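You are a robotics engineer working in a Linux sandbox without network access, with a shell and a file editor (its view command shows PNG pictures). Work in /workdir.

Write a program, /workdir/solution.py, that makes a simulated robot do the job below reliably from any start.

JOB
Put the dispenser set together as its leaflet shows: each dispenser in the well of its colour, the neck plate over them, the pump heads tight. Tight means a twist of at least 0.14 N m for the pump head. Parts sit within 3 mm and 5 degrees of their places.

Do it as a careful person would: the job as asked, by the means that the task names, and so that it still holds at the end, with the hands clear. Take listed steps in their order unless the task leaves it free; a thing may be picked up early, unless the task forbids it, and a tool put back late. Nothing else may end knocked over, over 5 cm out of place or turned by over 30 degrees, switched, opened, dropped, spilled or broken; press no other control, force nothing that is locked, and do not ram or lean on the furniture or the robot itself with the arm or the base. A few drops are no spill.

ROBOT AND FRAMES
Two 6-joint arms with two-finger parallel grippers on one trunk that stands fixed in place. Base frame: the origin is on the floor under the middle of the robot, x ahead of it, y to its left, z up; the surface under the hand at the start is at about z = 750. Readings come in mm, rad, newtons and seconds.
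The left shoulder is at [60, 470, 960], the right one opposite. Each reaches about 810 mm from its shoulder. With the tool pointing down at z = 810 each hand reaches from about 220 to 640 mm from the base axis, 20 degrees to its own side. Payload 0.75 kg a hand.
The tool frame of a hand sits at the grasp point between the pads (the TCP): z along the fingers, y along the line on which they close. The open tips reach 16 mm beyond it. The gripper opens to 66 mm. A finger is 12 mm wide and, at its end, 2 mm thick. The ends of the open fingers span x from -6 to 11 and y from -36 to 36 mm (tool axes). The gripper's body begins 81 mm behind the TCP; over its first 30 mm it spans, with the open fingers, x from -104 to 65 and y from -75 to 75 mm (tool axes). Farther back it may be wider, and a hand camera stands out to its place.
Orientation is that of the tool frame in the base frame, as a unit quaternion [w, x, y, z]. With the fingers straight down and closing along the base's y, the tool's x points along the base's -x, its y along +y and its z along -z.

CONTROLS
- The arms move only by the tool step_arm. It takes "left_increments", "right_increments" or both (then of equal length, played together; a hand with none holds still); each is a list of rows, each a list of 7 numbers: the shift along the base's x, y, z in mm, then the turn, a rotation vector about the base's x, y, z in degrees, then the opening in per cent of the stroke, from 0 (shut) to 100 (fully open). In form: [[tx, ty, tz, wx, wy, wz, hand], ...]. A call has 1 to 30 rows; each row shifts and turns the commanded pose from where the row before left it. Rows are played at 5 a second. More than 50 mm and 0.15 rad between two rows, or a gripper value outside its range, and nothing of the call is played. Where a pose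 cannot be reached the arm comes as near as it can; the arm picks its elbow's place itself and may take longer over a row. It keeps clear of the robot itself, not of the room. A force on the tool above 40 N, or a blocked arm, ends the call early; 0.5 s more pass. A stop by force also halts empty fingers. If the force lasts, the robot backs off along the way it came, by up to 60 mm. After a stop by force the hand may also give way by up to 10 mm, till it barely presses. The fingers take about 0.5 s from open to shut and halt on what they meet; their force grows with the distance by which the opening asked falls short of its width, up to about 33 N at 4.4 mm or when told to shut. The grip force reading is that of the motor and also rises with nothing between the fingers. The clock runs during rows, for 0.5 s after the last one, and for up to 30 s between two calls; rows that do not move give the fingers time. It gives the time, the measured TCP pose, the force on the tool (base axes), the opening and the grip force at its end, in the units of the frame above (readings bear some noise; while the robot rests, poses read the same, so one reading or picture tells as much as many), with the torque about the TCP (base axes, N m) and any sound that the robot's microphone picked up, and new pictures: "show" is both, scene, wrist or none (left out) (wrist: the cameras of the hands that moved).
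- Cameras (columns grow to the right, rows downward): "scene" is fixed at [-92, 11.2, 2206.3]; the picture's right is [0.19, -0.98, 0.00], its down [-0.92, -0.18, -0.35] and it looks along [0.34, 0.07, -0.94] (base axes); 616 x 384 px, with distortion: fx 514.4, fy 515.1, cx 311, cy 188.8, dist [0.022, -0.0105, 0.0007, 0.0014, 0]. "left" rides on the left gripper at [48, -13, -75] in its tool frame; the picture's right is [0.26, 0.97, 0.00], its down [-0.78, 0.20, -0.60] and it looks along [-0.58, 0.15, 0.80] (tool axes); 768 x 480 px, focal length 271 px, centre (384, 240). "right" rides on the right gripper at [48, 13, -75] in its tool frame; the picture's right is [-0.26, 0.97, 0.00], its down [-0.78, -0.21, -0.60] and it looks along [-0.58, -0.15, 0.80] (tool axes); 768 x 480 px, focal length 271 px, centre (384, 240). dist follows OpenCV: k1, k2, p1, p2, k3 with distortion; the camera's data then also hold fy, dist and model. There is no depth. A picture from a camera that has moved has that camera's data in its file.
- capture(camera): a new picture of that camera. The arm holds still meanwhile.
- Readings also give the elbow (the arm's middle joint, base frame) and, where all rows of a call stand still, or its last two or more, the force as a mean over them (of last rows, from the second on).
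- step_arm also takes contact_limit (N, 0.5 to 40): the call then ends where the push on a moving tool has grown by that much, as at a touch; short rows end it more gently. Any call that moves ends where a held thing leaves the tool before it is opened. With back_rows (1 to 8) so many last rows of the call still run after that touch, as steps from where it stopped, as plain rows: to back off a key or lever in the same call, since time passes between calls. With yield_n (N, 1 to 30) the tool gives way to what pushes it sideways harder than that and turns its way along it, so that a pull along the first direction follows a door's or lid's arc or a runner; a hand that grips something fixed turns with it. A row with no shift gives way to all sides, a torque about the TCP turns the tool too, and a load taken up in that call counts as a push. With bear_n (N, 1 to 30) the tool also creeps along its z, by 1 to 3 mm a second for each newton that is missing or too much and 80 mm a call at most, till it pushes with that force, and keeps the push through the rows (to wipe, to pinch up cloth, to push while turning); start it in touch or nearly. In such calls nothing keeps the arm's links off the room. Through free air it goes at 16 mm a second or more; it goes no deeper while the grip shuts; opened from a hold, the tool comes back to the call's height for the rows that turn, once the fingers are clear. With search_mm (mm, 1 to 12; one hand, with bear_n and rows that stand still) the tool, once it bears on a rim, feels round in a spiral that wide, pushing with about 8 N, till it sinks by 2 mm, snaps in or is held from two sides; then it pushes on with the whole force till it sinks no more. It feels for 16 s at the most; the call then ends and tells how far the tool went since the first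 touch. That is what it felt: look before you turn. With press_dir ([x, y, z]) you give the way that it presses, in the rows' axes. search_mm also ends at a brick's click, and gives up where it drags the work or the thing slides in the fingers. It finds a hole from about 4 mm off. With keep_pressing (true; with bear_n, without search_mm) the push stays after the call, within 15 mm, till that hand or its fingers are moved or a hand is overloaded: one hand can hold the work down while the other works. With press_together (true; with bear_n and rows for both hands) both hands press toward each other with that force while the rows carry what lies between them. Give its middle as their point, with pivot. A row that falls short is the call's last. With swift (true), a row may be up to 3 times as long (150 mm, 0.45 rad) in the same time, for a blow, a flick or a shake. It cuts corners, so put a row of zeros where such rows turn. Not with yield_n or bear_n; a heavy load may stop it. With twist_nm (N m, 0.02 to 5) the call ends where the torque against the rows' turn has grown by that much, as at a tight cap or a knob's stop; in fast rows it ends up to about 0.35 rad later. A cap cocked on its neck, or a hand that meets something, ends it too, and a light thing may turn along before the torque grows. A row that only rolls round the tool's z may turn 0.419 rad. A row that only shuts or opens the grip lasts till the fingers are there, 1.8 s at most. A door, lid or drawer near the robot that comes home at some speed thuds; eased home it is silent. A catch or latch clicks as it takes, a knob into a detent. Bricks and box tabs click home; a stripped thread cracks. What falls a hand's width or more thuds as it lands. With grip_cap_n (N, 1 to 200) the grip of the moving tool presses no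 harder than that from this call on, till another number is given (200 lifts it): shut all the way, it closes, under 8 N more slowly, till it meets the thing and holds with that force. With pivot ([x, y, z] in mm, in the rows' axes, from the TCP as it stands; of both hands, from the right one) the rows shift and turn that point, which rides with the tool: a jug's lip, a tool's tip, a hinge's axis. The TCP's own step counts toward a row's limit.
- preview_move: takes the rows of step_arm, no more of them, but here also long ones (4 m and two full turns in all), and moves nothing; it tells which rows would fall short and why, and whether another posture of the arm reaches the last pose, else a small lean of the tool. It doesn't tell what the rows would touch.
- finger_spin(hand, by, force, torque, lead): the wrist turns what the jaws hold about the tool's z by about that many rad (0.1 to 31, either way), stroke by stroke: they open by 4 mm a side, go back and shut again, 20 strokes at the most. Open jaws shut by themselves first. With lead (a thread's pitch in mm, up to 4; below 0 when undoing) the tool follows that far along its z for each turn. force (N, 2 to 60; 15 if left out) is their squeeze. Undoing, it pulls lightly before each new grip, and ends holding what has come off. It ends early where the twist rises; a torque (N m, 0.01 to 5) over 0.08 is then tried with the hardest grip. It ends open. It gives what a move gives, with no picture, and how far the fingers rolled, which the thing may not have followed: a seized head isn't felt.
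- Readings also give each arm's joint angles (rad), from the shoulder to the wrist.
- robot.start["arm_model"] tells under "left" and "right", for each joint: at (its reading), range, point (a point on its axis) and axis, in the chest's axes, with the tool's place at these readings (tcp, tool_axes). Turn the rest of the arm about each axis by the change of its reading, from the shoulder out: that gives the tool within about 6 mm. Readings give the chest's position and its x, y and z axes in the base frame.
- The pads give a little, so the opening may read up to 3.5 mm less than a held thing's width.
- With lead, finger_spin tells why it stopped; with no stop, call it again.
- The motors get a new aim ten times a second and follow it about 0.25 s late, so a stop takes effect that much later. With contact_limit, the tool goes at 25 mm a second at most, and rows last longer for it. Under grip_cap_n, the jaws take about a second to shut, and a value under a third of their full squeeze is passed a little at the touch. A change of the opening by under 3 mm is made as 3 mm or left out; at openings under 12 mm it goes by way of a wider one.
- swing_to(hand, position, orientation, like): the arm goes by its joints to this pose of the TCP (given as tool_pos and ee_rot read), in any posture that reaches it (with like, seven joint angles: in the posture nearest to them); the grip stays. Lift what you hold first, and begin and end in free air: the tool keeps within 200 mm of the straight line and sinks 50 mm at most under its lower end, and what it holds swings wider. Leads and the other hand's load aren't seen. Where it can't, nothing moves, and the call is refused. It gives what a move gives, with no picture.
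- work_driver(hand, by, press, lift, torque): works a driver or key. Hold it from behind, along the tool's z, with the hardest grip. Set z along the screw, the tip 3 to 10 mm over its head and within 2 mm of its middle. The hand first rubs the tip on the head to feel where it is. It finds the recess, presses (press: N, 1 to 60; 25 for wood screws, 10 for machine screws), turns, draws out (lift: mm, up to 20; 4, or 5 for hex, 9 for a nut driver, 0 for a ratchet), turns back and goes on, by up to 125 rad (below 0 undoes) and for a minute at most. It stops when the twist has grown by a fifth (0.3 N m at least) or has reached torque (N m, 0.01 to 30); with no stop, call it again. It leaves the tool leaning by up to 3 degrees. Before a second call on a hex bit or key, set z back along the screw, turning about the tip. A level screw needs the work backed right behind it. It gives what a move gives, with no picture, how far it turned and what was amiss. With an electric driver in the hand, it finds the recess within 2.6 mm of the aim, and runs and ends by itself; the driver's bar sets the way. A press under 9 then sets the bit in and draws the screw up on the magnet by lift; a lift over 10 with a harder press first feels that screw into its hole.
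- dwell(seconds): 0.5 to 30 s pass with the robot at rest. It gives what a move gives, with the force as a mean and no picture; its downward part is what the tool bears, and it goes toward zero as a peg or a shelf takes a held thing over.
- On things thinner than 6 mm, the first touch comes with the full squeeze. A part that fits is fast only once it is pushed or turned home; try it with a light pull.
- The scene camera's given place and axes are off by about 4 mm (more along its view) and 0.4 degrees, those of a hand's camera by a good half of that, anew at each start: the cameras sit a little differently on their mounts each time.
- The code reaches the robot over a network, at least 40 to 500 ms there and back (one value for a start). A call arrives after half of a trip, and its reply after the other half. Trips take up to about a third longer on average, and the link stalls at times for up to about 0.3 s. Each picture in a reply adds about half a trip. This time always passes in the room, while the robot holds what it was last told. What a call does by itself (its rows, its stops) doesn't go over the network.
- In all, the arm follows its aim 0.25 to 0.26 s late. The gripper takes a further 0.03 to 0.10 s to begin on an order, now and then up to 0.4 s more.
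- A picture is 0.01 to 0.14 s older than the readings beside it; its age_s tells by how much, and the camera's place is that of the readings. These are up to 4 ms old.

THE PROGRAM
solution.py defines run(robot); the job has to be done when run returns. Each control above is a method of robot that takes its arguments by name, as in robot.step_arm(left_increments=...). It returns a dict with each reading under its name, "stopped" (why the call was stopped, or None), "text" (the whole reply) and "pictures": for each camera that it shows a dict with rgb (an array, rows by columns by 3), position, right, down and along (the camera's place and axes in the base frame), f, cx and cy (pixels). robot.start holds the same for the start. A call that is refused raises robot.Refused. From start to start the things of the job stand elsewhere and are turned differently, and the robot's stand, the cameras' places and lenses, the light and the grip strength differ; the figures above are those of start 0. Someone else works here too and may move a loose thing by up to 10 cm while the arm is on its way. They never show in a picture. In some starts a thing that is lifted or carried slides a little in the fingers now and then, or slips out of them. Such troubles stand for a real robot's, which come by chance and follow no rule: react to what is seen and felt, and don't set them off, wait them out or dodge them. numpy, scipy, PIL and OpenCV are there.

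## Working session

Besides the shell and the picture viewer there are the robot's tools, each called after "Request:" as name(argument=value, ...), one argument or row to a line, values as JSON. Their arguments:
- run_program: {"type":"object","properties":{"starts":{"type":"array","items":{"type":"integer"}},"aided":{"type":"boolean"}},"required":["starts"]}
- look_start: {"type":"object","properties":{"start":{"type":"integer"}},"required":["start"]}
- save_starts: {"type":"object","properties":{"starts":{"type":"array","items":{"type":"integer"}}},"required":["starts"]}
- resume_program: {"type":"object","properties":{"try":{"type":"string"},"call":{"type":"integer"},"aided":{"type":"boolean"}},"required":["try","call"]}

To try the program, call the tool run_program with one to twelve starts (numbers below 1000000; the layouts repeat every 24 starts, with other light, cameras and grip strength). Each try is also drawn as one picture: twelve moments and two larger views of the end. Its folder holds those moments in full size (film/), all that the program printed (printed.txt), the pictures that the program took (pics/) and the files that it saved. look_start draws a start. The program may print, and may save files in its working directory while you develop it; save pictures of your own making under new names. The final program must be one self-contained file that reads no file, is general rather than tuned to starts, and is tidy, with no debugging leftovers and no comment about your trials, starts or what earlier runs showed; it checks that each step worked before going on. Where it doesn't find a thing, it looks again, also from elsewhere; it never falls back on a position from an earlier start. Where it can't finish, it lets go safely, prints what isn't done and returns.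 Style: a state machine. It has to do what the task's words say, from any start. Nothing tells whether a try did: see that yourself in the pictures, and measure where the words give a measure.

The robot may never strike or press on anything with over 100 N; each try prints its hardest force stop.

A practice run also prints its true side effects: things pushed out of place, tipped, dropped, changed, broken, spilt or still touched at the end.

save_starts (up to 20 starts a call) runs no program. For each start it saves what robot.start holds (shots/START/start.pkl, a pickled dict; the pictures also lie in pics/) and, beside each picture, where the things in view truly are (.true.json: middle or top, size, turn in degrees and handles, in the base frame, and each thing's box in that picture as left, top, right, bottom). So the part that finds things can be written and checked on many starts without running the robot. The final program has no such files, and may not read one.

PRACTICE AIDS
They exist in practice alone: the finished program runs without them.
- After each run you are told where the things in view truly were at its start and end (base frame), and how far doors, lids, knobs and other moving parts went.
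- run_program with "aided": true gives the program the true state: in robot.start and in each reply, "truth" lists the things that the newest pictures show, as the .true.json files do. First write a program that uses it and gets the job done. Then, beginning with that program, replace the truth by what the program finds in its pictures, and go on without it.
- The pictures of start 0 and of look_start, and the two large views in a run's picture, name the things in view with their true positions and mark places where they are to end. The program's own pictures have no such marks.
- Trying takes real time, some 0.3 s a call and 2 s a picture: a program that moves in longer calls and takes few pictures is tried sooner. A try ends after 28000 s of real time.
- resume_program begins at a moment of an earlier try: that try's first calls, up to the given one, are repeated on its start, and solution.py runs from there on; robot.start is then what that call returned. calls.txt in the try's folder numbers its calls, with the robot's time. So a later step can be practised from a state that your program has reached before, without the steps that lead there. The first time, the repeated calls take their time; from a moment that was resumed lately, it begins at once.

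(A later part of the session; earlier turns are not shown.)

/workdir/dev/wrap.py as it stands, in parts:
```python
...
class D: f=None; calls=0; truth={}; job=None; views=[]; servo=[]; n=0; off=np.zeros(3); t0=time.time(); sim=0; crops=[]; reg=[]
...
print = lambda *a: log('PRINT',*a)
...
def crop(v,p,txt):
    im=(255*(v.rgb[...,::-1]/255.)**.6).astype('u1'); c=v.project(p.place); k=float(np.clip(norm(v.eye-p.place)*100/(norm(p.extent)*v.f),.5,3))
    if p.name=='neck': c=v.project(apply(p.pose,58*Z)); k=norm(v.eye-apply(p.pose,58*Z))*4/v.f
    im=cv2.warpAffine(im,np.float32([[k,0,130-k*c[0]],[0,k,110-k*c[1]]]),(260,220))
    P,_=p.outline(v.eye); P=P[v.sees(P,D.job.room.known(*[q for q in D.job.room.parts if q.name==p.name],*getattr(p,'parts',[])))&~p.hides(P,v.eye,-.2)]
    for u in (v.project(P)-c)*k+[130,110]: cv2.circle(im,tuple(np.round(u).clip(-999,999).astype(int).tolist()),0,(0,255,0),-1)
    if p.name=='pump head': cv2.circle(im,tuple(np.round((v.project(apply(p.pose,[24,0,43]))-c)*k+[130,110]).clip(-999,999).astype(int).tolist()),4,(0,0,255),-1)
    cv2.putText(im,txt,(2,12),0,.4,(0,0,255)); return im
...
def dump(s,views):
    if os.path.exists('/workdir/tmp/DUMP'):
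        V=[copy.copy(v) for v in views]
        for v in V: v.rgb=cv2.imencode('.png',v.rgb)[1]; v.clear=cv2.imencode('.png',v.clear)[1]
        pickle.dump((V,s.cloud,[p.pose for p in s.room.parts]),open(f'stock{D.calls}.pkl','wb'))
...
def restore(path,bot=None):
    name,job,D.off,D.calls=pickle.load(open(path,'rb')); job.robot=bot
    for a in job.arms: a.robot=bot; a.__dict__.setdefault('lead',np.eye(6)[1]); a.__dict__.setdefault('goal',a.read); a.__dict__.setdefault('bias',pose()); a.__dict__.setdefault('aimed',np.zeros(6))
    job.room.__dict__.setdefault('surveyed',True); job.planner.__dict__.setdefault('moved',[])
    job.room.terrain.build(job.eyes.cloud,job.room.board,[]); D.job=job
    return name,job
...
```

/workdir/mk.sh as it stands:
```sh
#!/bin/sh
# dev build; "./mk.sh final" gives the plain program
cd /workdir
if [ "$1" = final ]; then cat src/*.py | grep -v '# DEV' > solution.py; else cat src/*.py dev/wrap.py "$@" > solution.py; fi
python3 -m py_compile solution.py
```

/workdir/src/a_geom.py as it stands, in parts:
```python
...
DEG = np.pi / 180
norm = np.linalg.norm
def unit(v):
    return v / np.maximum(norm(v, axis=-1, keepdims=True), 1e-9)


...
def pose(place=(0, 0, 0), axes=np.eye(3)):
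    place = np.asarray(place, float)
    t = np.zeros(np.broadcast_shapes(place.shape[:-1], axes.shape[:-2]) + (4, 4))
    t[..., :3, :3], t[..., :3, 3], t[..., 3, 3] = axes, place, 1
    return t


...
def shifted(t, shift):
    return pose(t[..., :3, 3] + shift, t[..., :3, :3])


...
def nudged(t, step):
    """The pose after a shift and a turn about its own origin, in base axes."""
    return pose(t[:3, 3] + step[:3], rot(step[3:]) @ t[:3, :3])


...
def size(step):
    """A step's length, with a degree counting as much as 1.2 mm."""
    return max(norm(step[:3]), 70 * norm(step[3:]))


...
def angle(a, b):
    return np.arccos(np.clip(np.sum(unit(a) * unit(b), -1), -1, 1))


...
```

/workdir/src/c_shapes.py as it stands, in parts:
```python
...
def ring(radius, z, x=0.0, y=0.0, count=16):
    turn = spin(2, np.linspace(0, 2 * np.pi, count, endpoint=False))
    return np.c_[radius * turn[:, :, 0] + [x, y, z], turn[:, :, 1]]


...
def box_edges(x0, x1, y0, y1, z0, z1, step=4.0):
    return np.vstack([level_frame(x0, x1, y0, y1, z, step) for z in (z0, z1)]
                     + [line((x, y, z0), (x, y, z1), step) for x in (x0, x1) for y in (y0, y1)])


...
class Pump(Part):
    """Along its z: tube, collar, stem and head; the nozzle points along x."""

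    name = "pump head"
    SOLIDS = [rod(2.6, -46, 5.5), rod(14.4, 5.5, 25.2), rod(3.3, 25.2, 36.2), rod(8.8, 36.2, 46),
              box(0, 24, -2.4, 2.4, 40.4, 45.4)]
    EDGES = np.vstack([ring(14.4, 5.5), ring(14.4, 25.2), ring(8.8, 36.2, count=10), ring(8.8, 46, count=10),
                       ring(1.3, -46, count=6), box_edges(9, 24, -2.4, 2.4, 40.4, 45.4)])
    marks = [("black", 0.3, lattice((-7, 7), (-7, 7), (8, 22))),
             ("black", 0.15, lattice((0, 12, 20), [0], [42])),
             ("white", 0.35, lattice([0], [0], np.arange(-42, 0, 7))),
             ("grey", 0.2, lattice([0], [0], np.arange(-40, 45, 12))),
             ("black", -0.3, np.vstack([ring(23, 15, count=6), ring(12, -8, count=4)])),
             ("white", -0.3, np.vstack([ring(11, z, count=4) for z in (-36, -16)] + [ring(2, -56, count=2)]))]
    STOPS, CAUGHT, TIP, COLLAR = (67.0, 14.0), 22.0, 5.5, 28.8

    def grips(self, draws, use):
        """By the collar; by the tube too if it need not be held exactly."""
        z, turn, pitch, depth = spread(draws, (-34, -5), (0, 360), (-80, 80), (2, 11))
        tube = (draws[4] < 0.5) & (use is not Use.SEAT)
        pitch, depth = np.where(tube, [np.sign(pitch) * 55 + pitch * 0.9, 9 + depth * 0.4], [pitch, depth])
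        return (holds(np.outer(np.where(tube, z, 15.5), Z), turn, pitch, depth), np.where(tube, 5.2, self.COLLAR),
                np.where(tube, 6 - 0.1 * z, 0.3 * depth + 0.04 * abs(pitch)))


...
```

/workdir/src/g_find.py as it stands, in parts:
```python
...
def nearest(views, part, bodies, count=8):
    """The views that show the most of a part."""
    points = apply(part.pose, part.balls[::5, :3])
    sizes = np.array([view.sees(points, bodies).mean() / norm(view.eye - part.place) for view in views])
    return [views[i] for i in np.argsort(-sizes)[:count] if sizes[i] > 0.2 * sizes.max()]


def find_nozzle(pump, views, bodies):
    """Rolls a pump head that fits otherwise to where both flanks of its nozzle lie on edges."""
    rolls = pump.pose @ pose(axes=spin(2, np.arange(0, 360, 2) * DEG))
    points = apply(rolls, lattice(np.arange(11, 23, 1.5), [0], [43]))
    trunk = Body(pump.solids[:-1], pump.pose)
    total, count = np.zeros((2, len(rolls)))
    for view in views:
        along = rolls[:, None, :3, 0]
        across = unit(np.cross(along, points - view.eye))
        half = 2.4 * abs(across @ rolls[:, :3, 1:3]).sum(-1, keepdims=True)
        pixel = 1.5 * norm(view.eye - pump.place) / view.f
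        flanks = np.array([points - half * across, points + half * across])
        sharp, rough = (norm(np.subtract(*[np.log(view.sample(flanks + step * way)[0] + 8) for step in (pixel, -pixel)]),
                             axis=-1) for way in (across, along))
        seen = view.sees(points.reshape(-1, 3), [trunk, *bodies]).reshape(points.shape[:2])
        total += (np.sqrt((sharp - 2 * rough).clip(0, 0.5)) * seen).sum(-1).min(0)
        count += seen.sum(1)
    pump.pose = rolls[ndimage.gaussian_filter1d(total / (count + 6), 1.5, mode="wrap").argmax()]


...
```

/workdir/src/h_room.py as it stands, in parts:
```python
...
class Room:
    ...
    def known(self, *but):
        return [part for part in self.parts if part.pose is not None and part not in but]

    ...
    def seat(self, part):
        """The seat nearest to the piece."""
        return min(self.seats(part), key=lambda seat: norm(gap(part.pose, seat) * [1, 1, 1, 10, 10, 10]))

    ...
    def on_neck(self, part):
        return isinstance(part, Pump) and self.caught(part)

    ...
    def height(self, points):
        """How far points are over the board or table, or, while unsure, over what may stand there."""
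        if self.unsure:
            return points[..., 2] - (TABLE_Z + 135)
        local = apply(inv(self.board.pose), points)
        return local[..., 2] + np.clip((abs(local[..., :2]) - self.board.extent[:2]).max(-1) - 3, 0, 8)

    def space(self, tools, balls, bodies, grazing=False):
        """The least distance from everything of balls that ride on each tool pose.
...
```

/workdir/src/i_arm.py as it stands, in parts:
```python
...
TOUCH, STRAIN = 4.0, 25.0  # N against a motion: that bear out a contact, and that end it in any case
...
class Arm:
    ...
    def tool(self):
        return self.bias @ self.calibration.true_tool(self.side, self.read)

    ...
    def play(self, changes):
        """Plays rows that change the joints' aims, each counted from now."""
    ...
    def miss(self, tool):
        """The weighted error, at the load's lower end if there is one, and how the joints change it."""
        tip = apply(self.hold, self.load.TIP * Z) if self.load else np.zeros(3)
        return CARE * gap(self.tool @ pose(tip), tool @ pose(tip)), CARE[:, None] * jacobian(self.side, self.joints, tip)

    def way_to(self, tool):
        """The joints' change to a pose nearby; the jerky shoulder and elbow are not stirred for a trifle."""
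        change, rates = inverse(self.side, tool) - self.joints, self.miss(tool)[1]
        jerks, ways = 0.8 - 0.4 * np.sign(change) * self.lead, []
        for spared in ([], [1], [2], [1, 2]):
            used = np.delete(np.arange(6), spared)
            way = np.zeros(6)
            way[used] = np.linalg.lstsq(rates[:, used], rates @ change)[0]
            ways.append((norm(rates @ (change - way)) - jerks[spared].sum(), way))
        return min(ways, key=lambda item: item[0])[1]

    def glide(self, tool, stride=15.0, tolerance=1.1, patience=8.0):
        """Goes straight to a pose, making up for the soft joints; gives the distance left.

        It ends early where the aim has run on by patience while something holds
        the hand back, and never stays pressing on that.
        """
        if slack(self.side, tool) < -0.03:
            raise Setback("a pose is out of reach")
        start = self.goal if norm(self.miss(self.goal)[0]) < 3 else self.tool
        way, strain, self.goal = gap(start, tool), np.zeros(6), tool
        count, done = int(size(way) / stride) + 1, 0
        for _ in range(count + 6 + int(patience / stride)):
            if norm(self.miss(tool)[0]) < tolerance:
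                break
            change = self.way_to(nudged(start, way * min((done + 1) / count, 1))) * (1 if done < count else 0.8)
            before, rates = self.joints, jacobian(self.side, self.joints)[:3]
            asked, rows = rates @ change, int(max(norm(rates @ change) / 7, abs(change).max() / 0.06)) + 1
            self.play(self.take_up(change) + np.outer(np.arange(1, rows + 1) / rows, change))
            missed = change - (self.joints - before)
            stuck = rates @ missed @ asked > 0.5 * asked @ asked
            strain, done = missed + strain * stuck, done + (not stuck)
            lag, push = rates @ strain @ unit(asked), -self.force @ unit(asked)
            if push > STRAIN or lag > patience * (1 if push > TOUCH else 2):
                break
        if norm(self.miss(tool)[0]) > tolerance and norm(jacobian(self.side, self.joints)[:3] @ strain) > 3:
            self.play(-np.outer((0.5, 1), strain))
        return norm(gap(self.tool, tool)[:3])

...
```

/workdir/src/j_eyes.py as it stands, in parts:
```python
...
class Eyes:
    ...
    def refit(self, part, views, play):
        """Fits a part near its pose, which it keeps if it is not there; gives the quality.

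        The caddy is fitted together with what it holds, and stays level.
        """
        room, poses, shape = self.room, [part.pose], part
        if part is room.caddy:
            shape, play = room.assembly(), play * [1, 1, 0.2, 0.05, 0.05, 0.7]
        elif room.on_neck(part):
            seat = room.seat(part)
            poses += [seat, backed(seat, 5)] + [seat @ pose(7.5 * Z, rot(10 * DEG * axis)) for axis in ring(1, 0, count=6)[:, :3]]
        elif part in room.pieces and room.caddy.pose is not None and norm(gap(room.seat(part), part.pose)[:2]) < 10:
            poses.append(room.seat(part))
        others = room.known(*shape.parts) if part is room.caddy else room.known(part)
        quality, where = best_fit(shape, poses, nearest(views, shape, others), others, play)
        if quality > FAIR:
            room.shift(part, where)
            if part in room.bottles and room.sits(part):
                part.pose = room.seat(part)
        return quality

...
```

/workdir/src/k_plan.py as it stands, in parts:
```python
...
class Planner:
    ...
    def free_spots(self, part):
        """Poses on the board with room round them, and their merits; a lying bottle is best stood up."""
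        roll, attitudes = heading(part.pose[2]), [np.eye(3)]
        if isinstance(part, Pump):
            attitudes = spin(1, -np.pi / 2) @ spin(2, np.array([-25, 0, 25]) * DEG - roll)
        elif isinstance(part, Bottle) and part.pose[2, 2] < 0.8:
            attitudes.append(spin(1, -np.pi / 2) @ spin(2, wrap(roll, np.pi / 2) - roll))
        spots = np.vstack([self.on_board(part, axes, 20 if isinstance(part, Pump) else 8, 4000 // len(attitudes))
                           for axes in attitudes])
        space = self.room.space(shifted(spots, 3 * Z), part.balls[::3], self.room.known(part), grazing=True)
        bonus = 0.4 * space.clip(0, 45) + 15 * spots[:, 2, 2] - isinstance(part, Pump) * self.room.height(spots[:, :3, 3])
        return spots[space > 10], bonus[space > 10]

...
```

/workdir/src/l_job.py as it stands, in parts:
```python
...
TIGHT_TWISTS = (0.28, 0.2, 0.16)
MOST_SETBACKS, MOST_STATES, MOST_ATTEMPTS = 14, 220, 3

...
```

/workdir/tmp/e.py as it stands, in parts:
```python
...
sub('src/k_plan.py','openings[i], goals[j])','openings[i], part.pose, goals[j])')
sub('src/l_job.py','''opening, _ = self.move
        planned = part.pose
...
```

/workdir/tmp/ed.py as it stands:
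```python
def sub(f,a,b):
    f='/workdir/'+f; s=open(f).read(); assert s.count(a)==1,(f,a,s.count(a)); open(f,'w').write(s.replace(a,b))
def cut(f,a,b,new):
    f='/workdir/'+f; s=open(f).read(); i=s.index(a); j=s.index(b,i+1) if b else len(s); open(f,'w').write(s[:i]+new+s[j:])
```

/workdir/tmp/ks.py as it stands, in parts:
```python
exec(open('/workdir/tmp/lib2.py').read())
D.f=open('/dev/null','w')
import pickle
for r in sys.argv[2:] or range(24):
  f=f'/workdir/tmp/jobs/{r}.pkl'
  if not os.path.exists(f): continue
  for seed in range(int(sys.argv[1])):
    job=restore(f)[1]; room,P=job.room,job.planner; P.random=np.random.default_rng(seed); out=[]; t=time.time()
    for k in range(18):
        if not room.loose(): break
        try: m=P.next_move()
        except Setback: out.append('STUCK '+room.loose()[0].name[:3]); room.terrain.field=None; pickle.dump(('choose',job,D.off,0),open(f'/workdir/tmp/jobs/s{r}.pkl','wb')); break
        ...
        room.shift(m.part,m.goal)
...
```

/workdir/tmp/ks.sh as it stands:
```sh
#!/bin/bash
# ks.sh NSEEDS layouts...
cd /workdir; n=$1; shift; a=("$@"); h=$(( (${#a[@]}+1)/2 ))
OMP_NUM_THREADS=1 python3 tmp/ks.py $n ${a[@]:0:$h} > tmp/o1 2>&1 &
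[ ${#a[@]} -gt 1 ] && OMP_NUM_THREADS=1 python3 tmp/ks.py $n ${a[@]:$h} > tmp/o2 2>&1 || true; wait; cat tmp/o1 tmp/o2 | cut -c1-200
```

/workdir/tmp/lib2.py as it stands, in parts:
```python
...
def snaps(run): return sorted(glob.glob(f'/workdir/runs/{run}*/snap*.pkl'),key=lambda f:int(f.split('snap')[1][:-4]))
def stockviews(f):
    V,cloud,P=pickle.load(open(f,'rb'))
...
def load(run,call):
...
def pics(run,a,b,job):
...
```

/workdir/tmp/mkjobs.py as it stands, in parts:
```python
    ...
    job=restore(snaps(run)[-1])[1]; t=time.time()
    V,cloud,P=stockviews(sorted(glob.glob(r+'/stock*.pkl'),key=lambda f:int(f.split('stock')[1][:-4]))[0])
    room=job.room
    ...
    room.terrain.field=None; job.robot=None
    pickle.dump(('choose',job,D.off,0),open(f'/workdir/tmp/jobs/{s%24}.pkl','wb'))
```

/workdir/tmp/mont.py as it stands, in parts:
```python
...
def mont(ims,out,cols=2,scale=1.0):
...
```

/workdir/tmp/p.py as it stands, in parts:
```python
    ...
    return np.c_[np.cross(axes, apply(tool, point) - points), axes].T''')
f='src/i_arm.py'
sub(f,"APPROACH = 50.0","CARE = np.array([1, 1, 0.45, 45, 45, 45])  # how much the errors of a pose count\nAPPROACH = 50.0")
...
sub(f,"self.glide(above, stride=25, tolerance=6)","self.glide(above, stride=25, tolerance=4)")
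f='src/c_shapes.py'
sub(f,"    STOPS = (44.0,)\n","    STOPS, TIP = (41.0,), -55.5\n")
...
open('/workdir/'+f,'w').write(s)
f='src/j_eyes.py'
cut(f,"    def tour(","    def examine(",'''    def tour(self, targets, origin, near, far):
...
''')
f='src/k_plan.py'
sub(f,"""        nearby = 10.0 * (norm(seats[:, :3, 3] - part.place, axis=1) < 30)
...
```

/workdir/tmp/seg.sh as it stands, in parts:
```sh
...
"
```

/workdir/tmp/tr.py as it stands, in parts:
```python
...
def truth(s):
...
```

View /workdir/runs/028_start60/film.png

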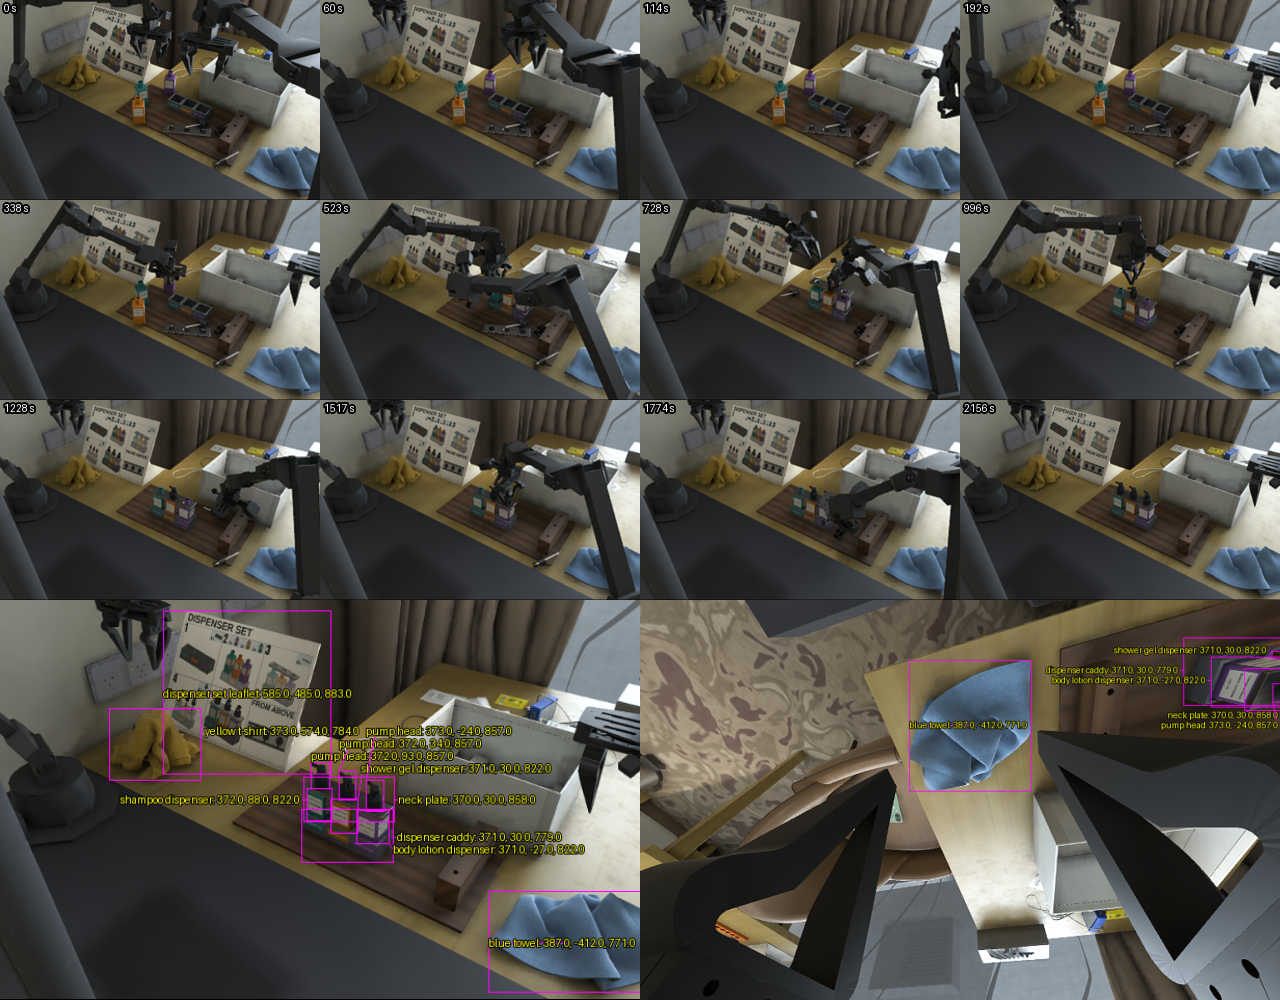

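```bash
cd /workdir && tmp/seg.sh 028_start61 225 2 | tail -9; echo; tmp/seg.sh 028_start61 $(grep -B60 "lift call 392" runs/028_start61/log.txt | grep "== pick" | tail -1 | cut -d' ' -f4) 2 | tail -12; echo; tmp/seg.sh 028_start61 504 1; echo; tmp/seg.sh 028_start62 641 1 | tail -8
```

```text
 glide l 3mm to [239.3 25.3 904.8] calls 0 left 3.4 dF [0. 0. 0.] o62.7 #236
 glide l 32mm to [239.3 25.3 874.8] calls 2 left 1.4 dF [-3.3 8.5 1.9] o62.7 #238
 fit confirm teal n1 q0.64 d[0.3 0.5 0.8][ 0.4 -0.1 -0.3] err[0.2 0.6 0.9] tilt 0.4/0 z814.0
 fit refit teal n3 q0.65 d[ 0.1 -0. 0. ][-0. -0.1 0. ] err[-0. 0.2 0.2] tilt 0.0/0 z814.0
 glide l 49mm to [242.9 25.3 824.9] calls 11 left 5.1 dF [-2.4 2.8 -2.8] o62.7 #250
PRINT PICK: the hand did not get to the teal
== recover call 250 sim 474.2 real 546 cpu 77
 glide l 50mm to [237.1 27.6 871.8] calls 4 left 1.3 dF [ 2.1 -5.1 -4. ] o62.7 #254
 glide l 45mm to [237.8 28.3 915.9] calls 2 left 1.7 dF [0.6 0.5 1.5] o62.7 #256


== release call 504 sim 996.9 real 1036 cpu 111
 glide r 50mm to [285. 77.1 836. ] calls 2 left 47.2 dF [-3.4 -7. -2. ] o16.2 #507
 glide r 45mm to [287. 77.9 833.8] calls 2 left 0.8 dF [ 1.1 2.2 -1.8] o16.2 #509
 fit refit pump head n2 q0.23 d[-4.6 1.2 -1.6][-3.1 -1. -6.1] err[2.4 7.6 5.3] tilt 87.4/95 z773.0
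 glide l 1mm to [ 270. 400. 1080.] calls 0 left 1.2 dF [0. 0. 0.] o65.7 #515
 glide l 1mm to [ 270. 400. 1080.] calls 0 left 1.2 dF [0. 0. 0.] o65.7 #515
 reg q0.35 d[-0.5 -0.3 -0.3][ 0. -0.1 0.1] #519
 fit refit pump head n2 q0.24 d[-1.8 -5. -0.3][ 1.5 0.1 -2.1] err[5.3 1.1 6.6] tilt 92.2/95 z773.0
PRINT RELEASE: the pump head is not where it was

== screw call 641 sim 1250.6 real 1408 cpu 117
 glide l 2mm to [392.1 15.9 933.1] calls 0 left 2.2 dF [0. 0. 0.] o38.7 #643
 glide l 2mm to [392.1 15.9 933.1] calls 1 left 1.1 dF [-5.3 6.7 -1.9] o38.7 #644
 fit confirm pump head n1 q0.72 d[ 0. -0.6 0.4][-0.4 0.2 -0.9] err[-1. 0.8 0.4] tilt 0.5/0 z863.0
 glide l 45mm to [392.1 15.9 888.1] calls 11 left 6.0 dF [ 0.6 -0.1 -2.3] o38.7 #656
PRINT SCREW: the hand did not get to the pump head's collar
```

```bash
cd /workdir && cat tmp/sv3.py; python3 tmp/sv3.py 028_start61 239-250;  python3 tmp/sv3.py 028_start61 505-509; python3 tmp/sv3.py 028_start62 646-656; grep -n "^==" runs/028_start61/log.txt | sed -n 22,36p | cut -d' ' -f1,2,4 | xargs
```

```text
exec(open('tmp/lib2.py').read())
S=pickle.load(open(glob.glob(f'runs/{sys.argv[1]}*')[0]+'/servo.pkl','rb'))
last={}
rng=[tuple(map(int,a.split('-'))) for a in sys.argv[2:]]
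for c,sd,(ch,lead),R,F,T,o,load,who in S:
    q=inverse(sd,R)
    if any(a<=c<=b for a,b in rng): print(c,who[:5],np.round(ch*1e3).astype(int),np.round((q-last[sd])*1e3).astype(int),'l2 %.1f'%lead[1],R[:3,3],np.round(F).astype(int))
    last[sd]=q
240 glide [  1  24   0   8 -15  -2] [ -1  21   1  11 -17  -4] l2 1.0 [238.4  29.8 864. ] [-1  1  2]
241 glide [  4  14  33  -1 -49  -1] [  0  20  23   2 -41  -2] l2 1.0 [238.1  31.  848.5] [0 0 2]
242 glide [  5  15  14  -1 -39  -1] [  8  13  20  -4 -45   1] l2 1.0 [241.1  31.3 837.2] [ 1 -1  2]
243 glide [ -1  25   0   6 -21  -3] [  1  26   3   0 -17   0] l2 1.0 [241.1  32.4 823.9] [0 2 1]
244 glide [-2  0  0  5 -7 -4] [ 0  1 -1  4  0 -2] l2 0.9 [241.9  32.2 823.9] [-1  1  1]
245 glide [-2  0  0  2 -6 -3] [ -1  -1   3   5 -14  -5] l2 1.0 [242.8  30.2 823.8] [0 0 1]
246 glide [-1  0  0 -1  4  1] [-3  1 -2  2  0  0] l2 0.9 [242.2  29.3 824. ] [-1  1  1]
247 glide [ 1  0  0 -3  6  2] [-2 -1  2  0  0  2] l2 1.0 [241.2  29.5 823.9] [-1  0  1]
248 glide [ 2  0  0 -3  3  0] [ 0  3 -1  0 11  0] l2 0.8 [240.3  31.6 822.9] [-1  3  1]
249 glide [ 2  0  0 -2 -6 -1] [ 0  2 -2 -4  3  1] l2 0.7 [239.8  31.4 822.7] [-2  3  1]
250 glide [-4  4 -3  1 17  1] [ 1 -1  3 -3  8  1] l2 1.0 [239.   33.8 822.4] [-2  4  0]
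505 grip [0 0 0 0 0 0] [ 0 -1  3  2 -9 -3] l2 0.1 [290.1  80.3 788. ] [2 5 0]
506 glide [  2 -39   0   1  31  -1] [ 3 -6 -1  0 36  9] l2 -1.0 [286.5  75.8 791.1] [ 4 10 -2]
507 glide [ 2 16 -1 -1  4 10] [ 0 -3  9  2  4  8] l2 0.0 [285.   73.2 789.8] [-1 -2 -2]
508 glide [  0 -55   0   1  32  -4] [  0 -32  -3  -2  39   1] l2 -1.0 [285.   71.4 808.6] [-1 -1 -4]
509 glide [  0 -31 -35   8  57  -9] [  0 -37 -21   5  47 -10] l2 -1.0 [284.8  73.4 835.4] [ 0  1 -4]
646 glide [  0  20   0   1 -12   2] [ 0 26 -9  7  0  0] l2 1.0 [393.1  -0.1 924.9] [-6 10 -2]
647 glide [  0   0  39  -6 -41   4] [ -1  10   8  -5 -27   4] l2 0.4 [394.1  -3.7 917.1] [ 2 -2  2]
648 glide [  1   0  47   0 -40   1] [  0   4  65   0 -57   0] l2 0.2 [392.7  -2.2 895.4] [ 5 -6  1]
649 glide [  2   0  13   0 -19   3] [ 0  3  3  0 -6  2] l2 0.1 [393.   -2.5 892.7] [ 4 -5  2]
650 glide [ 2  0  0  0 -2  1] [ 0 -1  3  0 -2  0] l2 0.1 [392.9  -2.3 892.6] [-5  6 -1]
651 glide [ 1  0  0  0 -3  1] [0 0 0 0 0 0] l2 0.1 [392.9  -2.3 892.6] [-4  6 -1]
652 glide [ 1  0  0  0 -3  1] [  2   2  -2   0 -10   4] l2 0.0 [395.3  -3.3 892.3] [ 4 -6  1]
653 glide [ 0  0  0  0  6 -3] [ 0 -1  2  0 -1  0] l2 0.1 [395.2  -3.2 892.3] [ 4 -5  2]
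654 glide [ 0  0  0  0  6 -3] [ 2  1 14  0 -1 -3] l2 0.0 [394.3  -0.3 887.2] [ 2 -3  0]
655 glide [ -2 -21   0   0  -5   0] [ 0 -4 -1  2  7  0] l2 -0.9 [394.    0.8 889.4] [ 4 -4 -2]
656 glide [ 4  4 13  1  4  0] [ 2 -3  8  0  4 -4] l2 -0.5 [393.6   3.4 888.9] [-2  3 -2]
157:== lower 330 163:== release 344 171:== choose 357 173:== pick 357 183:== lift 370 215:== carry 376 218:== lower 382 278:== lift 392 309:== recover 398 310:== put_back 399 317:== look_again 419 335:== choose 465 337:== pick 465 344:== lift 479 349:== carry 485
```

```bash
cd /workdir && tmp/seg.sh 028_start61 357 5 | cut -c1-135; echo;  tmp/seg.sh 028_start61 465 4 | cut -c1-135
```

```text
== choose call 357 sim 697.8 real 730 cpu 88
 plan 3.0 right pump head merit 25 w5/14 from [ 306. -221.7 781.2] tilt 40 to [340.1 123.4 777.4] tilt 38 at [-13.4 0. -7.1]
== pick call 357 sim 697.8 real 732 cpu 91
 glide l 5mm to [ 270. 400. 1080.] calls 0 left 5.3 dF [0. 0. 0.] o65.7 #358
 glide l 5mm to [ 270. 400. 1080.] calls 0 left 5.3 dF [0. 0. 0.] o65.7 #358
 fit refit pump head n2 q0.68 d[ 0.1 0.2 -0.5][-0.8 0.7 -0.1] err[-0.8 -0.3 -0.1] tilt 93.2/93 z778.0
 glide r 1mm to [ 303.2 -184.5 845.4] calls 0 left 1.4 dF [0. 0. 0.] o14.1 #363
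 glide r 14mm to [ 303.2 -184.5 830.4] calls 1 left 0.5 dF [-0.1 2.2 0.8] o14.1 #364
 fit confirm pump head n1 q0.53 d[-0.1 0.4 0.5][ 0.2 -0.3 0.7] err[-0.7 3.8 8.4] tilt 93.5/93 z778.0
 fit refit pump head n3 q0.57 d[-0. 0.1 -0. ][ 0.2 0.5 -0.1] err[-2. -0.8 5.7] tilt 99.8/99 z775.0
 fit refit pump head n3 q0.60 d[ 0.1 -0. -0. ][-1.4 0.3 -0.1] err[-0.5 3.4 7.8] tilt 93.2/93 z778.0
 glide r 51mm to [ 313.9 -214.7 791.9] calls 4 left 0.9 dF [2.9 5.4 0.2] o14.1 #369
== lift call 370 sim 725.4 real 753 cpu 93
 glide r 45mm to [ 314.5 -214.7 836.1] calls 3 left 1.7 dF [ 0.8 3.1 -5.3] o3.9 #373
 glide r 45mm to [ 313.9 -216.1 880.4] calls 2 left 0.9 dF [-1.1 -4.4 -0.3] o3.9 #375
 fit measure_hold pump head n1 q0.45 d[0.2 0.6 0.6][-0.1 -0.2 0. ] err[-1.4 5.1 9.9] tilt 93.4/93 z866.0 x28
 replan 0.5 right pump head merit 26 w5/14 from [ 306. -221.7 781.2] tilt 123 to [293.3 73.6 770.6] tilt 18 at [11.2 4.2 -7.7]
== carry call 376 sim 731.9 real 765 cpu 94
 glide r 2mm to [289.2 80.4 820.4] calls 0 left 2.1 dF [0. 0. 0.] o3.9 #378
 glide r 16mm to [289.2 80.4 805.4] calls 1 left 0.7 dF [1.7 1.4 0.1] o3.9 #379
== lower call 382 sim 748.9 real 782 cpu 95
 glide r 1mm to [289.2 80.4 805.4] calls 0 left 0.7 dF [0. 0. 0.] o3.9 #382
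 fit measure_hold pump head n2 q0.49 d[ 0.4 0.4 -1.1][-0.4 0.2 0.3] err[-0.6 0.3 10.2] tilt 89.7/89 z788.0 x28
 glide r 7mm to [288.8 79.9 798.5] calls 3 left 0.3 dF [ 0.8 1.4 -0.3] o3.9 #387
 glide r 13mm to [288.8 79.9 785. ] calls 3 left 9.1 dF [0.7 2.3 0.9] o3.9 #390
 fit measure_hold pump head n2 q0.49 d[ 0.8 -1.3 1.3][-12.4 -3.8 -3.2] err[-0.5 1.2 10. ] tilt 89.2/88 z776.0 x28
== lift call 392 sim 756.6 real 797 cpu 98
 glide r 45mm to [288.1 83.5 838.5] calls 5 left 2.5 dF [ 0.9 3.1 -5.1] o3.9 #397
 fit measure_hold pump head n1 q0.42 d[-1.1 -0.4 1.5][-0.7 -0.4 0.2] err[-0.4 -0.1 11.8] tilt 88.3/88 z819.0 x28
PRINT LIFT: the pump head does not lie in the fingers as it should

== choose call 465 sim 924.1 real 931 cpu 105
 plan 3.0 right pump head merit 24 w5/14 from [ 306.6 -221.8 780.6] tilt 35 to [321.2 116. 777.3] tilt 34 at [-12.8 0.5 -1.8]
== pick call 465 sim 924.1 real 933 cpu 106
 fit refit pump head n2 q0.67 d[0.3 0.1 0.1][ 0.1 -0.4 0. ] err[-0.1 -0.5 0.9] tilt 92.1/91 z777.0
 glide r 1mm to [ 305.7 -186.5 847.4] calls 0 left 0.9 dF [0. 0. 0.] o14.4 #472
 glide r 14mm to [ 305.7 -186.5 832.4] calls 1 left 0.3 dF [0. 1.7 2.1] o14.4 #473
 fit refit pump head n2 q0.58 d[-0. 0. -0.7][ 1.2 0.3 -0.1] err[-1.6 -0.8 4.3] tilt 100.0/99 z775.0
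 fit refit pump head n3 q0.65 d[-0.1 -0. -0.2][-1.5 0.5 -0.1] err[0. 2.3 8.8] tilt 91.9/91 z777.0
 glide r 50mm to [ 309.3 -214.9 791.2] calls 4 left 0.6 dF [2.9 5.5 0.5] o14.4 #478
== lift call 479 sim 954.9 real 966 cpu 108
 glide r 45mm to [ 310.4 -215.7 835.1] calls 3 left 2.3 dF [-0.1 0.6 -8.5] o3.9 #482
 glide r 45mm to [ 309.6 -216.6 878.2] calls 2 left 2.9 dF [-2.3 -4.1 0.5] o3.9 #484
 fit measure_hold pump head n1 q0.74 d[-0. 0.1 0.4][-0.1 -0.7 0.4] err[0.6 2.3 9.2] tilt 92.3/91 z864.0
 replan 0.5 right pump head merit 26 w5/14 from [ 306.6 -221.8 780.6] tilt 114 to [295.5 76.9 770.9] tilt 11 at [ 9.6 5.8 -3.1]
== carry call 485 sim 960.9 real 979 cpu 108
 glide r 4mm to [293.3 79.7 820. ] calls 0 left 3.9 dF [0. 0. 0.] o3.9 #489
 glide r 19mm to [293.3 79.7 805. ] calls 3 left 2.3 dF [ 1.2 0.7 -3.2] o3.9 #492
== lower call 496 sim 989.4 real 1016 cpu 110
 glide r 2mm to [293.3 79.7 805. ] calls 0 left 2.3 dF [0. 0. 0.] o3.9 #496
 fit measure_hold pump head n2 q0.61 d[-0.2 -0.9 0.1][-11.6 -1.6 -1.4] err[0.5 0.6 8.4] tilt 90.0/88 z788.0 x28
 glide r 6mm to [293.5 79.7 798.3] calls 2 left 0.5 dF [1.3 3.9 0.5] o3.9 #500
 glide r 13mm to [293.5 79.7 784.8] calls 4 left 5.1 dF [-1.6 -4.3 7. ] o4.2 #504
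```

```bash
cd /workdir && cat > tmp/x.py <<'EOF'
exec(open('/workdir/tmp/lib2.py').read())
L=[]
for snap,a,b in((370,358,365),(376,376,376),(392,383,384),(485,485,485)):
    job=load('028_start61',snap); p=job.move.part; V=pics('028_start61',a,b,job)
    if snap==392: p.pose=[v for v in V if v.side=='right'][0].tool@job.move.arm.hold
    L+=[crop(v,p,str(v.call)) for v in V]
mont(L,'tmp/m.jpg',4,1.2)
EOF
python3 tmp/x.py
```

```text
(no output)
```

View /workdir/tmp/m.jpg

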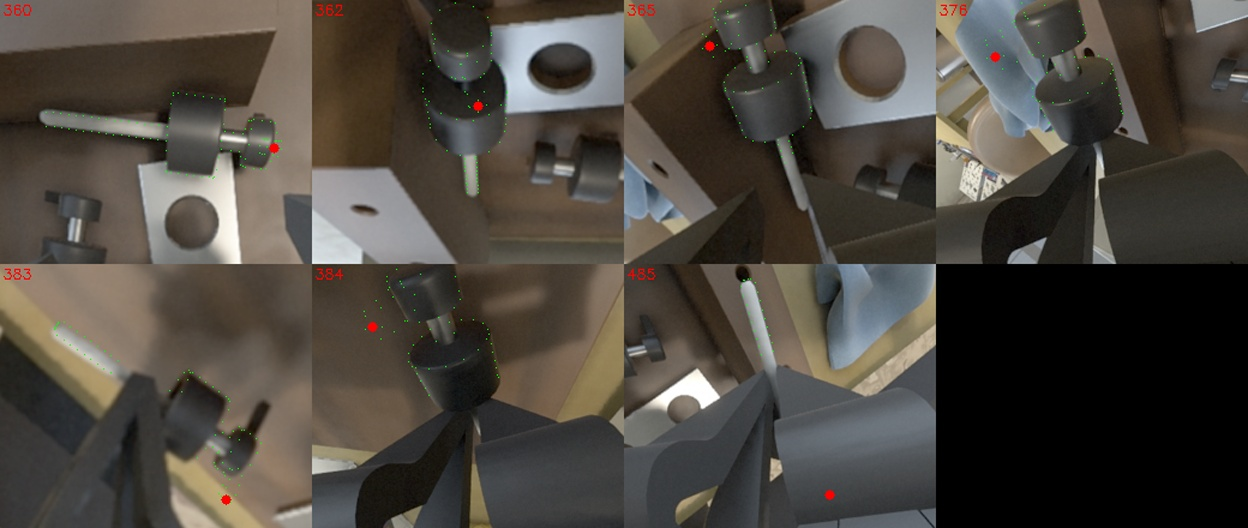

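```bash
cd /workdir && cat > tmp/nz.py <<'EOF'
exec(open('/workdir/tmp/lib2.py').read())
from tr import truth
import inspect as I
src=open('/workdir/src/g_find.py').read(); i=src.index('def find_nozzle'); j=src.index('    pump.pose = rolls[')
exec(src[i:j].replace('find_nozzle','raw')+'    return rolls,total,count\n')
out=[]
for r in sorted(glob.glob('/workdir/runs/02[78]*')):
    s=int(r.split('start')[1]); f=f'/workdir/tmp/jobs/{s%24}.pkl'
    job=restore(f if os.path.exists(f) else snaps(r.split('/')[-1])[0])[1]; room=job.room
    V=stockviews(sorted(glob.glob(r+'/stock*.pkl'),key=lambda f:int(f.split('stock')[1][:-4]))[0])[0]
    T=np.array([t['centre'] for t in truth(s%24) if t['name']=='pump head'])+D.off
    for p in room.pumps:
        c=T[norm(T-p.place,axis=1).argmin()]; N=nearest(V,p,room.known(p))
        for n in (8,2):
            R,t,k=raw(p,N[:n],room.known(p)); d=c-p.place; d-=p.pose[:3,2]*(d@p.pose[:3,2])
            out.append((s,n,angle(R[:,:3,0],d)/DEG,t,k,R[:,2,0],d[2]))
pickle.dump(out,open('/workdir/tmp/nz.pkl','wb'))
EOF
python3 tmp/nz.py; cat > tmp/x.py <<'EOF'
import pickle,numpy as np
from scipy import ndimage
O=pickle.load(open('/workdir/tmp/nz.pkl','rb'))
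print(sorted(round(o[6]) for o in O if o[1]==8))
for n in(8,2):
  S=[ndimage.gaussian_filter1d(o[3]/(o[4]+6),1.5,mode='wrap') for o in O if o[1]==n]; A=[o[2] for o in O if o[1]==n]
  print('true',np.percentile([s[a<35].max() for s,a in zip(S,A)],[5,25,50,75]).round(2),'false',np.percentile([s[a>50].max() for s,a in zip(S,A)],[25,50,75,95]).round(2))
  for pr in(0,.1,.2,.3):
    print(n,pr,[int(sum(o[2][(ndimage.gaussian_filter1d((o[3]+6*pr)/(o[4]+6),1.5,mode='wrap')-up*o[5]).argmax()]>50 for o in O if o[1]==n)) for up in(0,.03,.06,.1,.15)])
EOF
python3 tmp/x.py
```

```text
[-6, -5, -4, -4, -4, -4, -4, -4, -3, -3, -3, -3, -3, -3, -3, -3, -3, -3, -3, -3, -3, -3, -3, -3, -3, -3, -3, -2, -2, -2, -2, -2, -2, -2, -1, -1, -1, -1, -1, -1, -1, -1, 0, 2, 5]
true [0.16 0.22 0.27 0.33] false [0.12 0.17 0.2  0.28]
8 0 [6, 2, 2, 0, 1]
8 0.1 [6, 2, 2, 1, 4]
8 0.2 [6, 4, 6, 5, 6]
8 0.3 [8, 10, 9, 11, 11]
true [0.11 0.17 0.26 0.33] false [0.11 0.17 0.23 0.29]
2 0 [13, 8, 5, 4, 3]
2 0.1 [11, 7, 4, 6, 5]
2 0.2 [11, 10, 8, 8, 10]
2 0.3 [13, 12, 14, 17, 19]
```

```bash
cd /workdir && cat > tmp/x.py <<'EOF'
import sys; sys.path.insert(0,'/workdir/tmp')
from ed import *
sub('src/g_find.py','''    pump.pose = rolls[ndimage.gaussian_filter1d(total / (count + 6), 1.5, mode="wrap").argmax()]''','''    pump.pose = rolls[np.argmax(ndimage.gaussian_filter1d(total / (count + 6), 1.5, mode="wrap") - 0.1 * rolls[:, 2, 0])]''')
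sub('src/g_find.py','''"""Rolls a pump head that fits otherwise to where both flanks of its nozzle lie on edges."""''','''"""Rolls a fitted pump head to where both flanks of its nozzle, which tends to hang low, lie on edges."""''')
sub('src/c_shapes.py',"ring(1.3, -46, count=6), box_edges(9, 24, -2.4, 2.4, 40.4, 45.4)])","ring(1.3, -46, count=6)])")
sub('src/j_eyes.py',"        if isinstance(part, Pump):\n            find_nozzle","        if self.room.on_neck(part):\n            find_nozzle")
sub('src/j_eyes.py',"""            poses.append(room.seat(part))
""","""            poses.append(room.seat(part))
        elif isinstance(part, Pump) and play[0, 0] > 3:
            poses += [shifted(part.pose, rolled * np.cross(part.pose[:3, 2], Z)) for rolled in (-16, -8, 8, 16)]
""")
f='src/i_arm.py'
sub(f,"""            ways.append((norm(rates @ (change - way)) - jerks[spared].sum(), way))""","""            ways.append((norm(rates @ (change - way)) - min(jerks[spared].sum(), 1.3), way))""")
cut(f,"        count, done = int(size(way)","            before, rates",'''        count, done = int(size(way) / stride) + 1, 0
        for tries in range(-count - int(patience / stride), 10):
            if norm(self.miss(tool)[0]) < tolerance * (1 + 0.2 * max(tries - 1, 0)):
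                break
            change = self.way_to(nudged(start, way * min((done + 1) / count, 1))) * (1 if done < count else 0.8)
''')
sub(f,"lag > patience * (1 if push > TOUCH else 2):","lag > patience * (1 if push > TOUCH else 2) * (2 if unit(asked)[2] > 0.3 else 1):")
sub('src/k_plan.py',"""        bonus = 0.4 * space.clip(0, 45) + 15 * spots[:, 2, 2] - isinstance(part, Pump) * self.room.height(spots[:, :3, 3])
""","""        bonus = 0.4 * space.clip(0, 45) + 25 * spots[:, 2, 2] - 8 * angle(spots[:, 2, :3], part.pose[2, :3])
""")
sub('src/l_job.py',"= 14, 220, 3","= 20, 300, 3")
EOF
python3 tmp/x.py; cat tmp/b1.py | head -30; python3 tmp/b1.py 027 pump 5
```

```text
# search bench on stock dumps: b1.py RUN kind [n per run]
exec(open('/workdir/tmp/lib2.py').read())
import tr
fit=_fit
kind=sys.argv[2]; per=int(sys.argv[3]); only=sys.argv[4:]
for d in sorted(glob.glob(f'/workdir/runs/{sys.argv[1]}_start*')):
    run=d.split('/')[-1]; st=int(run.split('start')[1]); out=[]
    if only and str(st) not in only: continue
    for f in sorted(glob.glob(d+'/stock*.pkl'),key=lambda f:int(f.split('stock')[1][:-4]))[:per]:
        V,_,P=stockviews(f); c=int(f.split('stock')[1][:-4])
        job=next(j for j in (restore(s)[1] for s in snaps(run) if int(s.split('snap')[1][:-4])>=c) if len(j.room.known())==9); R=job.room
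        parts={'plate':[R.plate],'caddy':[R.caddy],'pump':R.pumps[:1],'bottle':R.bottles}[kind]
        for p in R.pumps+[R.plate]*(kind!='pump')+[R.caddy]*(kind in('caddy','bottle'))+parts: p.pose=None
        for p in parts:
            t0=time.time(); F=search(p,V,R.known(),job.eyes.allowed,R.niches(p)); K=[]
            for m,t in F:
                if all(norm(t.place-o.place)>24 for _,o in K): K.append((m,t))
            T=np.array([t['centre'] for t in tr.truth(st%24) if t['name']==NAME[p.name]])+D.off
            out.append(' '.join(f"{m:.2f}/{t.q:.2f}e{norm(T-apply(t.pose,[4.5*(kind=='pump'),0,0]),axis=1).min():.0f}".replace('0.','.') for m,t in K[:2+2*(kind=='pump')])+f' {time.time()-t0:.0f}s')
    print(st,' | '.join(out),flush=True)
48 1.15/.80e4 1.07/.76e2 1.02/.72e1 .36/.39e57 7s | 1.09/.77e1 .33/.38e55 .26/.37e25 .24/.29e136 4s | 1.09/.76e2 1.03/.74e1 .99/.73e2 .28/.41e401 4s
49 1.17/.80e1 1.15/.81e1 1.11/.81e1 .30/.31e121 7s | 1.11/.80e3 1.10/.80e2 1.10/.79e137 .38/.50e30 4s | 1.13/.83e2 1.13/.83e137 1.03/.75e1 .27/.29e113 3s | 1.16/.82e137 1.10/.80e2 1.03/.77e1 .27/.30e116 4s | 1.14/.84e137 1.10/.79e2 1.09/.79e4 .60/.50e352 4s
50 1.11/.76e3 1.07/.73e2 1.07/.73e1 .31/.42e165 7s | 1.09/.75e2 1.03/.73e2 1.03/.72e2 .37/.49e472 5s | 1.02/.70e3 1.01/.70e2 .99/.71e5 .30/.33e141 5s | 1.04/.77e8 1.02/.71e1 1.02/.74e5 .70/.51e475 5s | .96/.72e3 .94/.67e145 .90/.65e1 .30/.43e458 4s
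51 1.14/.79e2 1.11/.77e2 1.09/.79e4 .25/.31e52 8s | 1.10/.78e2 1.06/.77e3 1.01/.72e4 .28/.31e122 4s | 1.10/.77e2 1.08/.76e2 1.03/.75e4 .33/.46e505 5s | 1.07/.78e3 1.06/.76e2 1.02/.70e4 .28/.31e120 4s | 1.02/.72e2 1.00/.74e2 .90/.70e10 .33/.42e46 5sTraceback (most recent call last):
  File "/workdir/tmp/b1.py", line 11, in <module>
    job=next(j for j in (restore(s)[1] for s in snaps(run) if int(s.split('snap')[1][:-4])>=c) if len(j.room.known())==9); R=job.room
StopIteration
```

```bash
cd /workdir && ./mk.sh && tmp/ks.sh 1 4 6
```

```text
4 32s l:tea44 l:pur49 l:ora52 l:pum_61 r:nec31 l:pum43 l:pum_57 l:pum41 r:pum_35 l:pum_53 l:pum40
6 33s l:tea~49 l:tea_39 l:tea36 l:pur47 l:ora51 l:pum_50 l:nec32 r:cad~-13 l:pum40 l:pum28 r:pum_52 l:pum41
```

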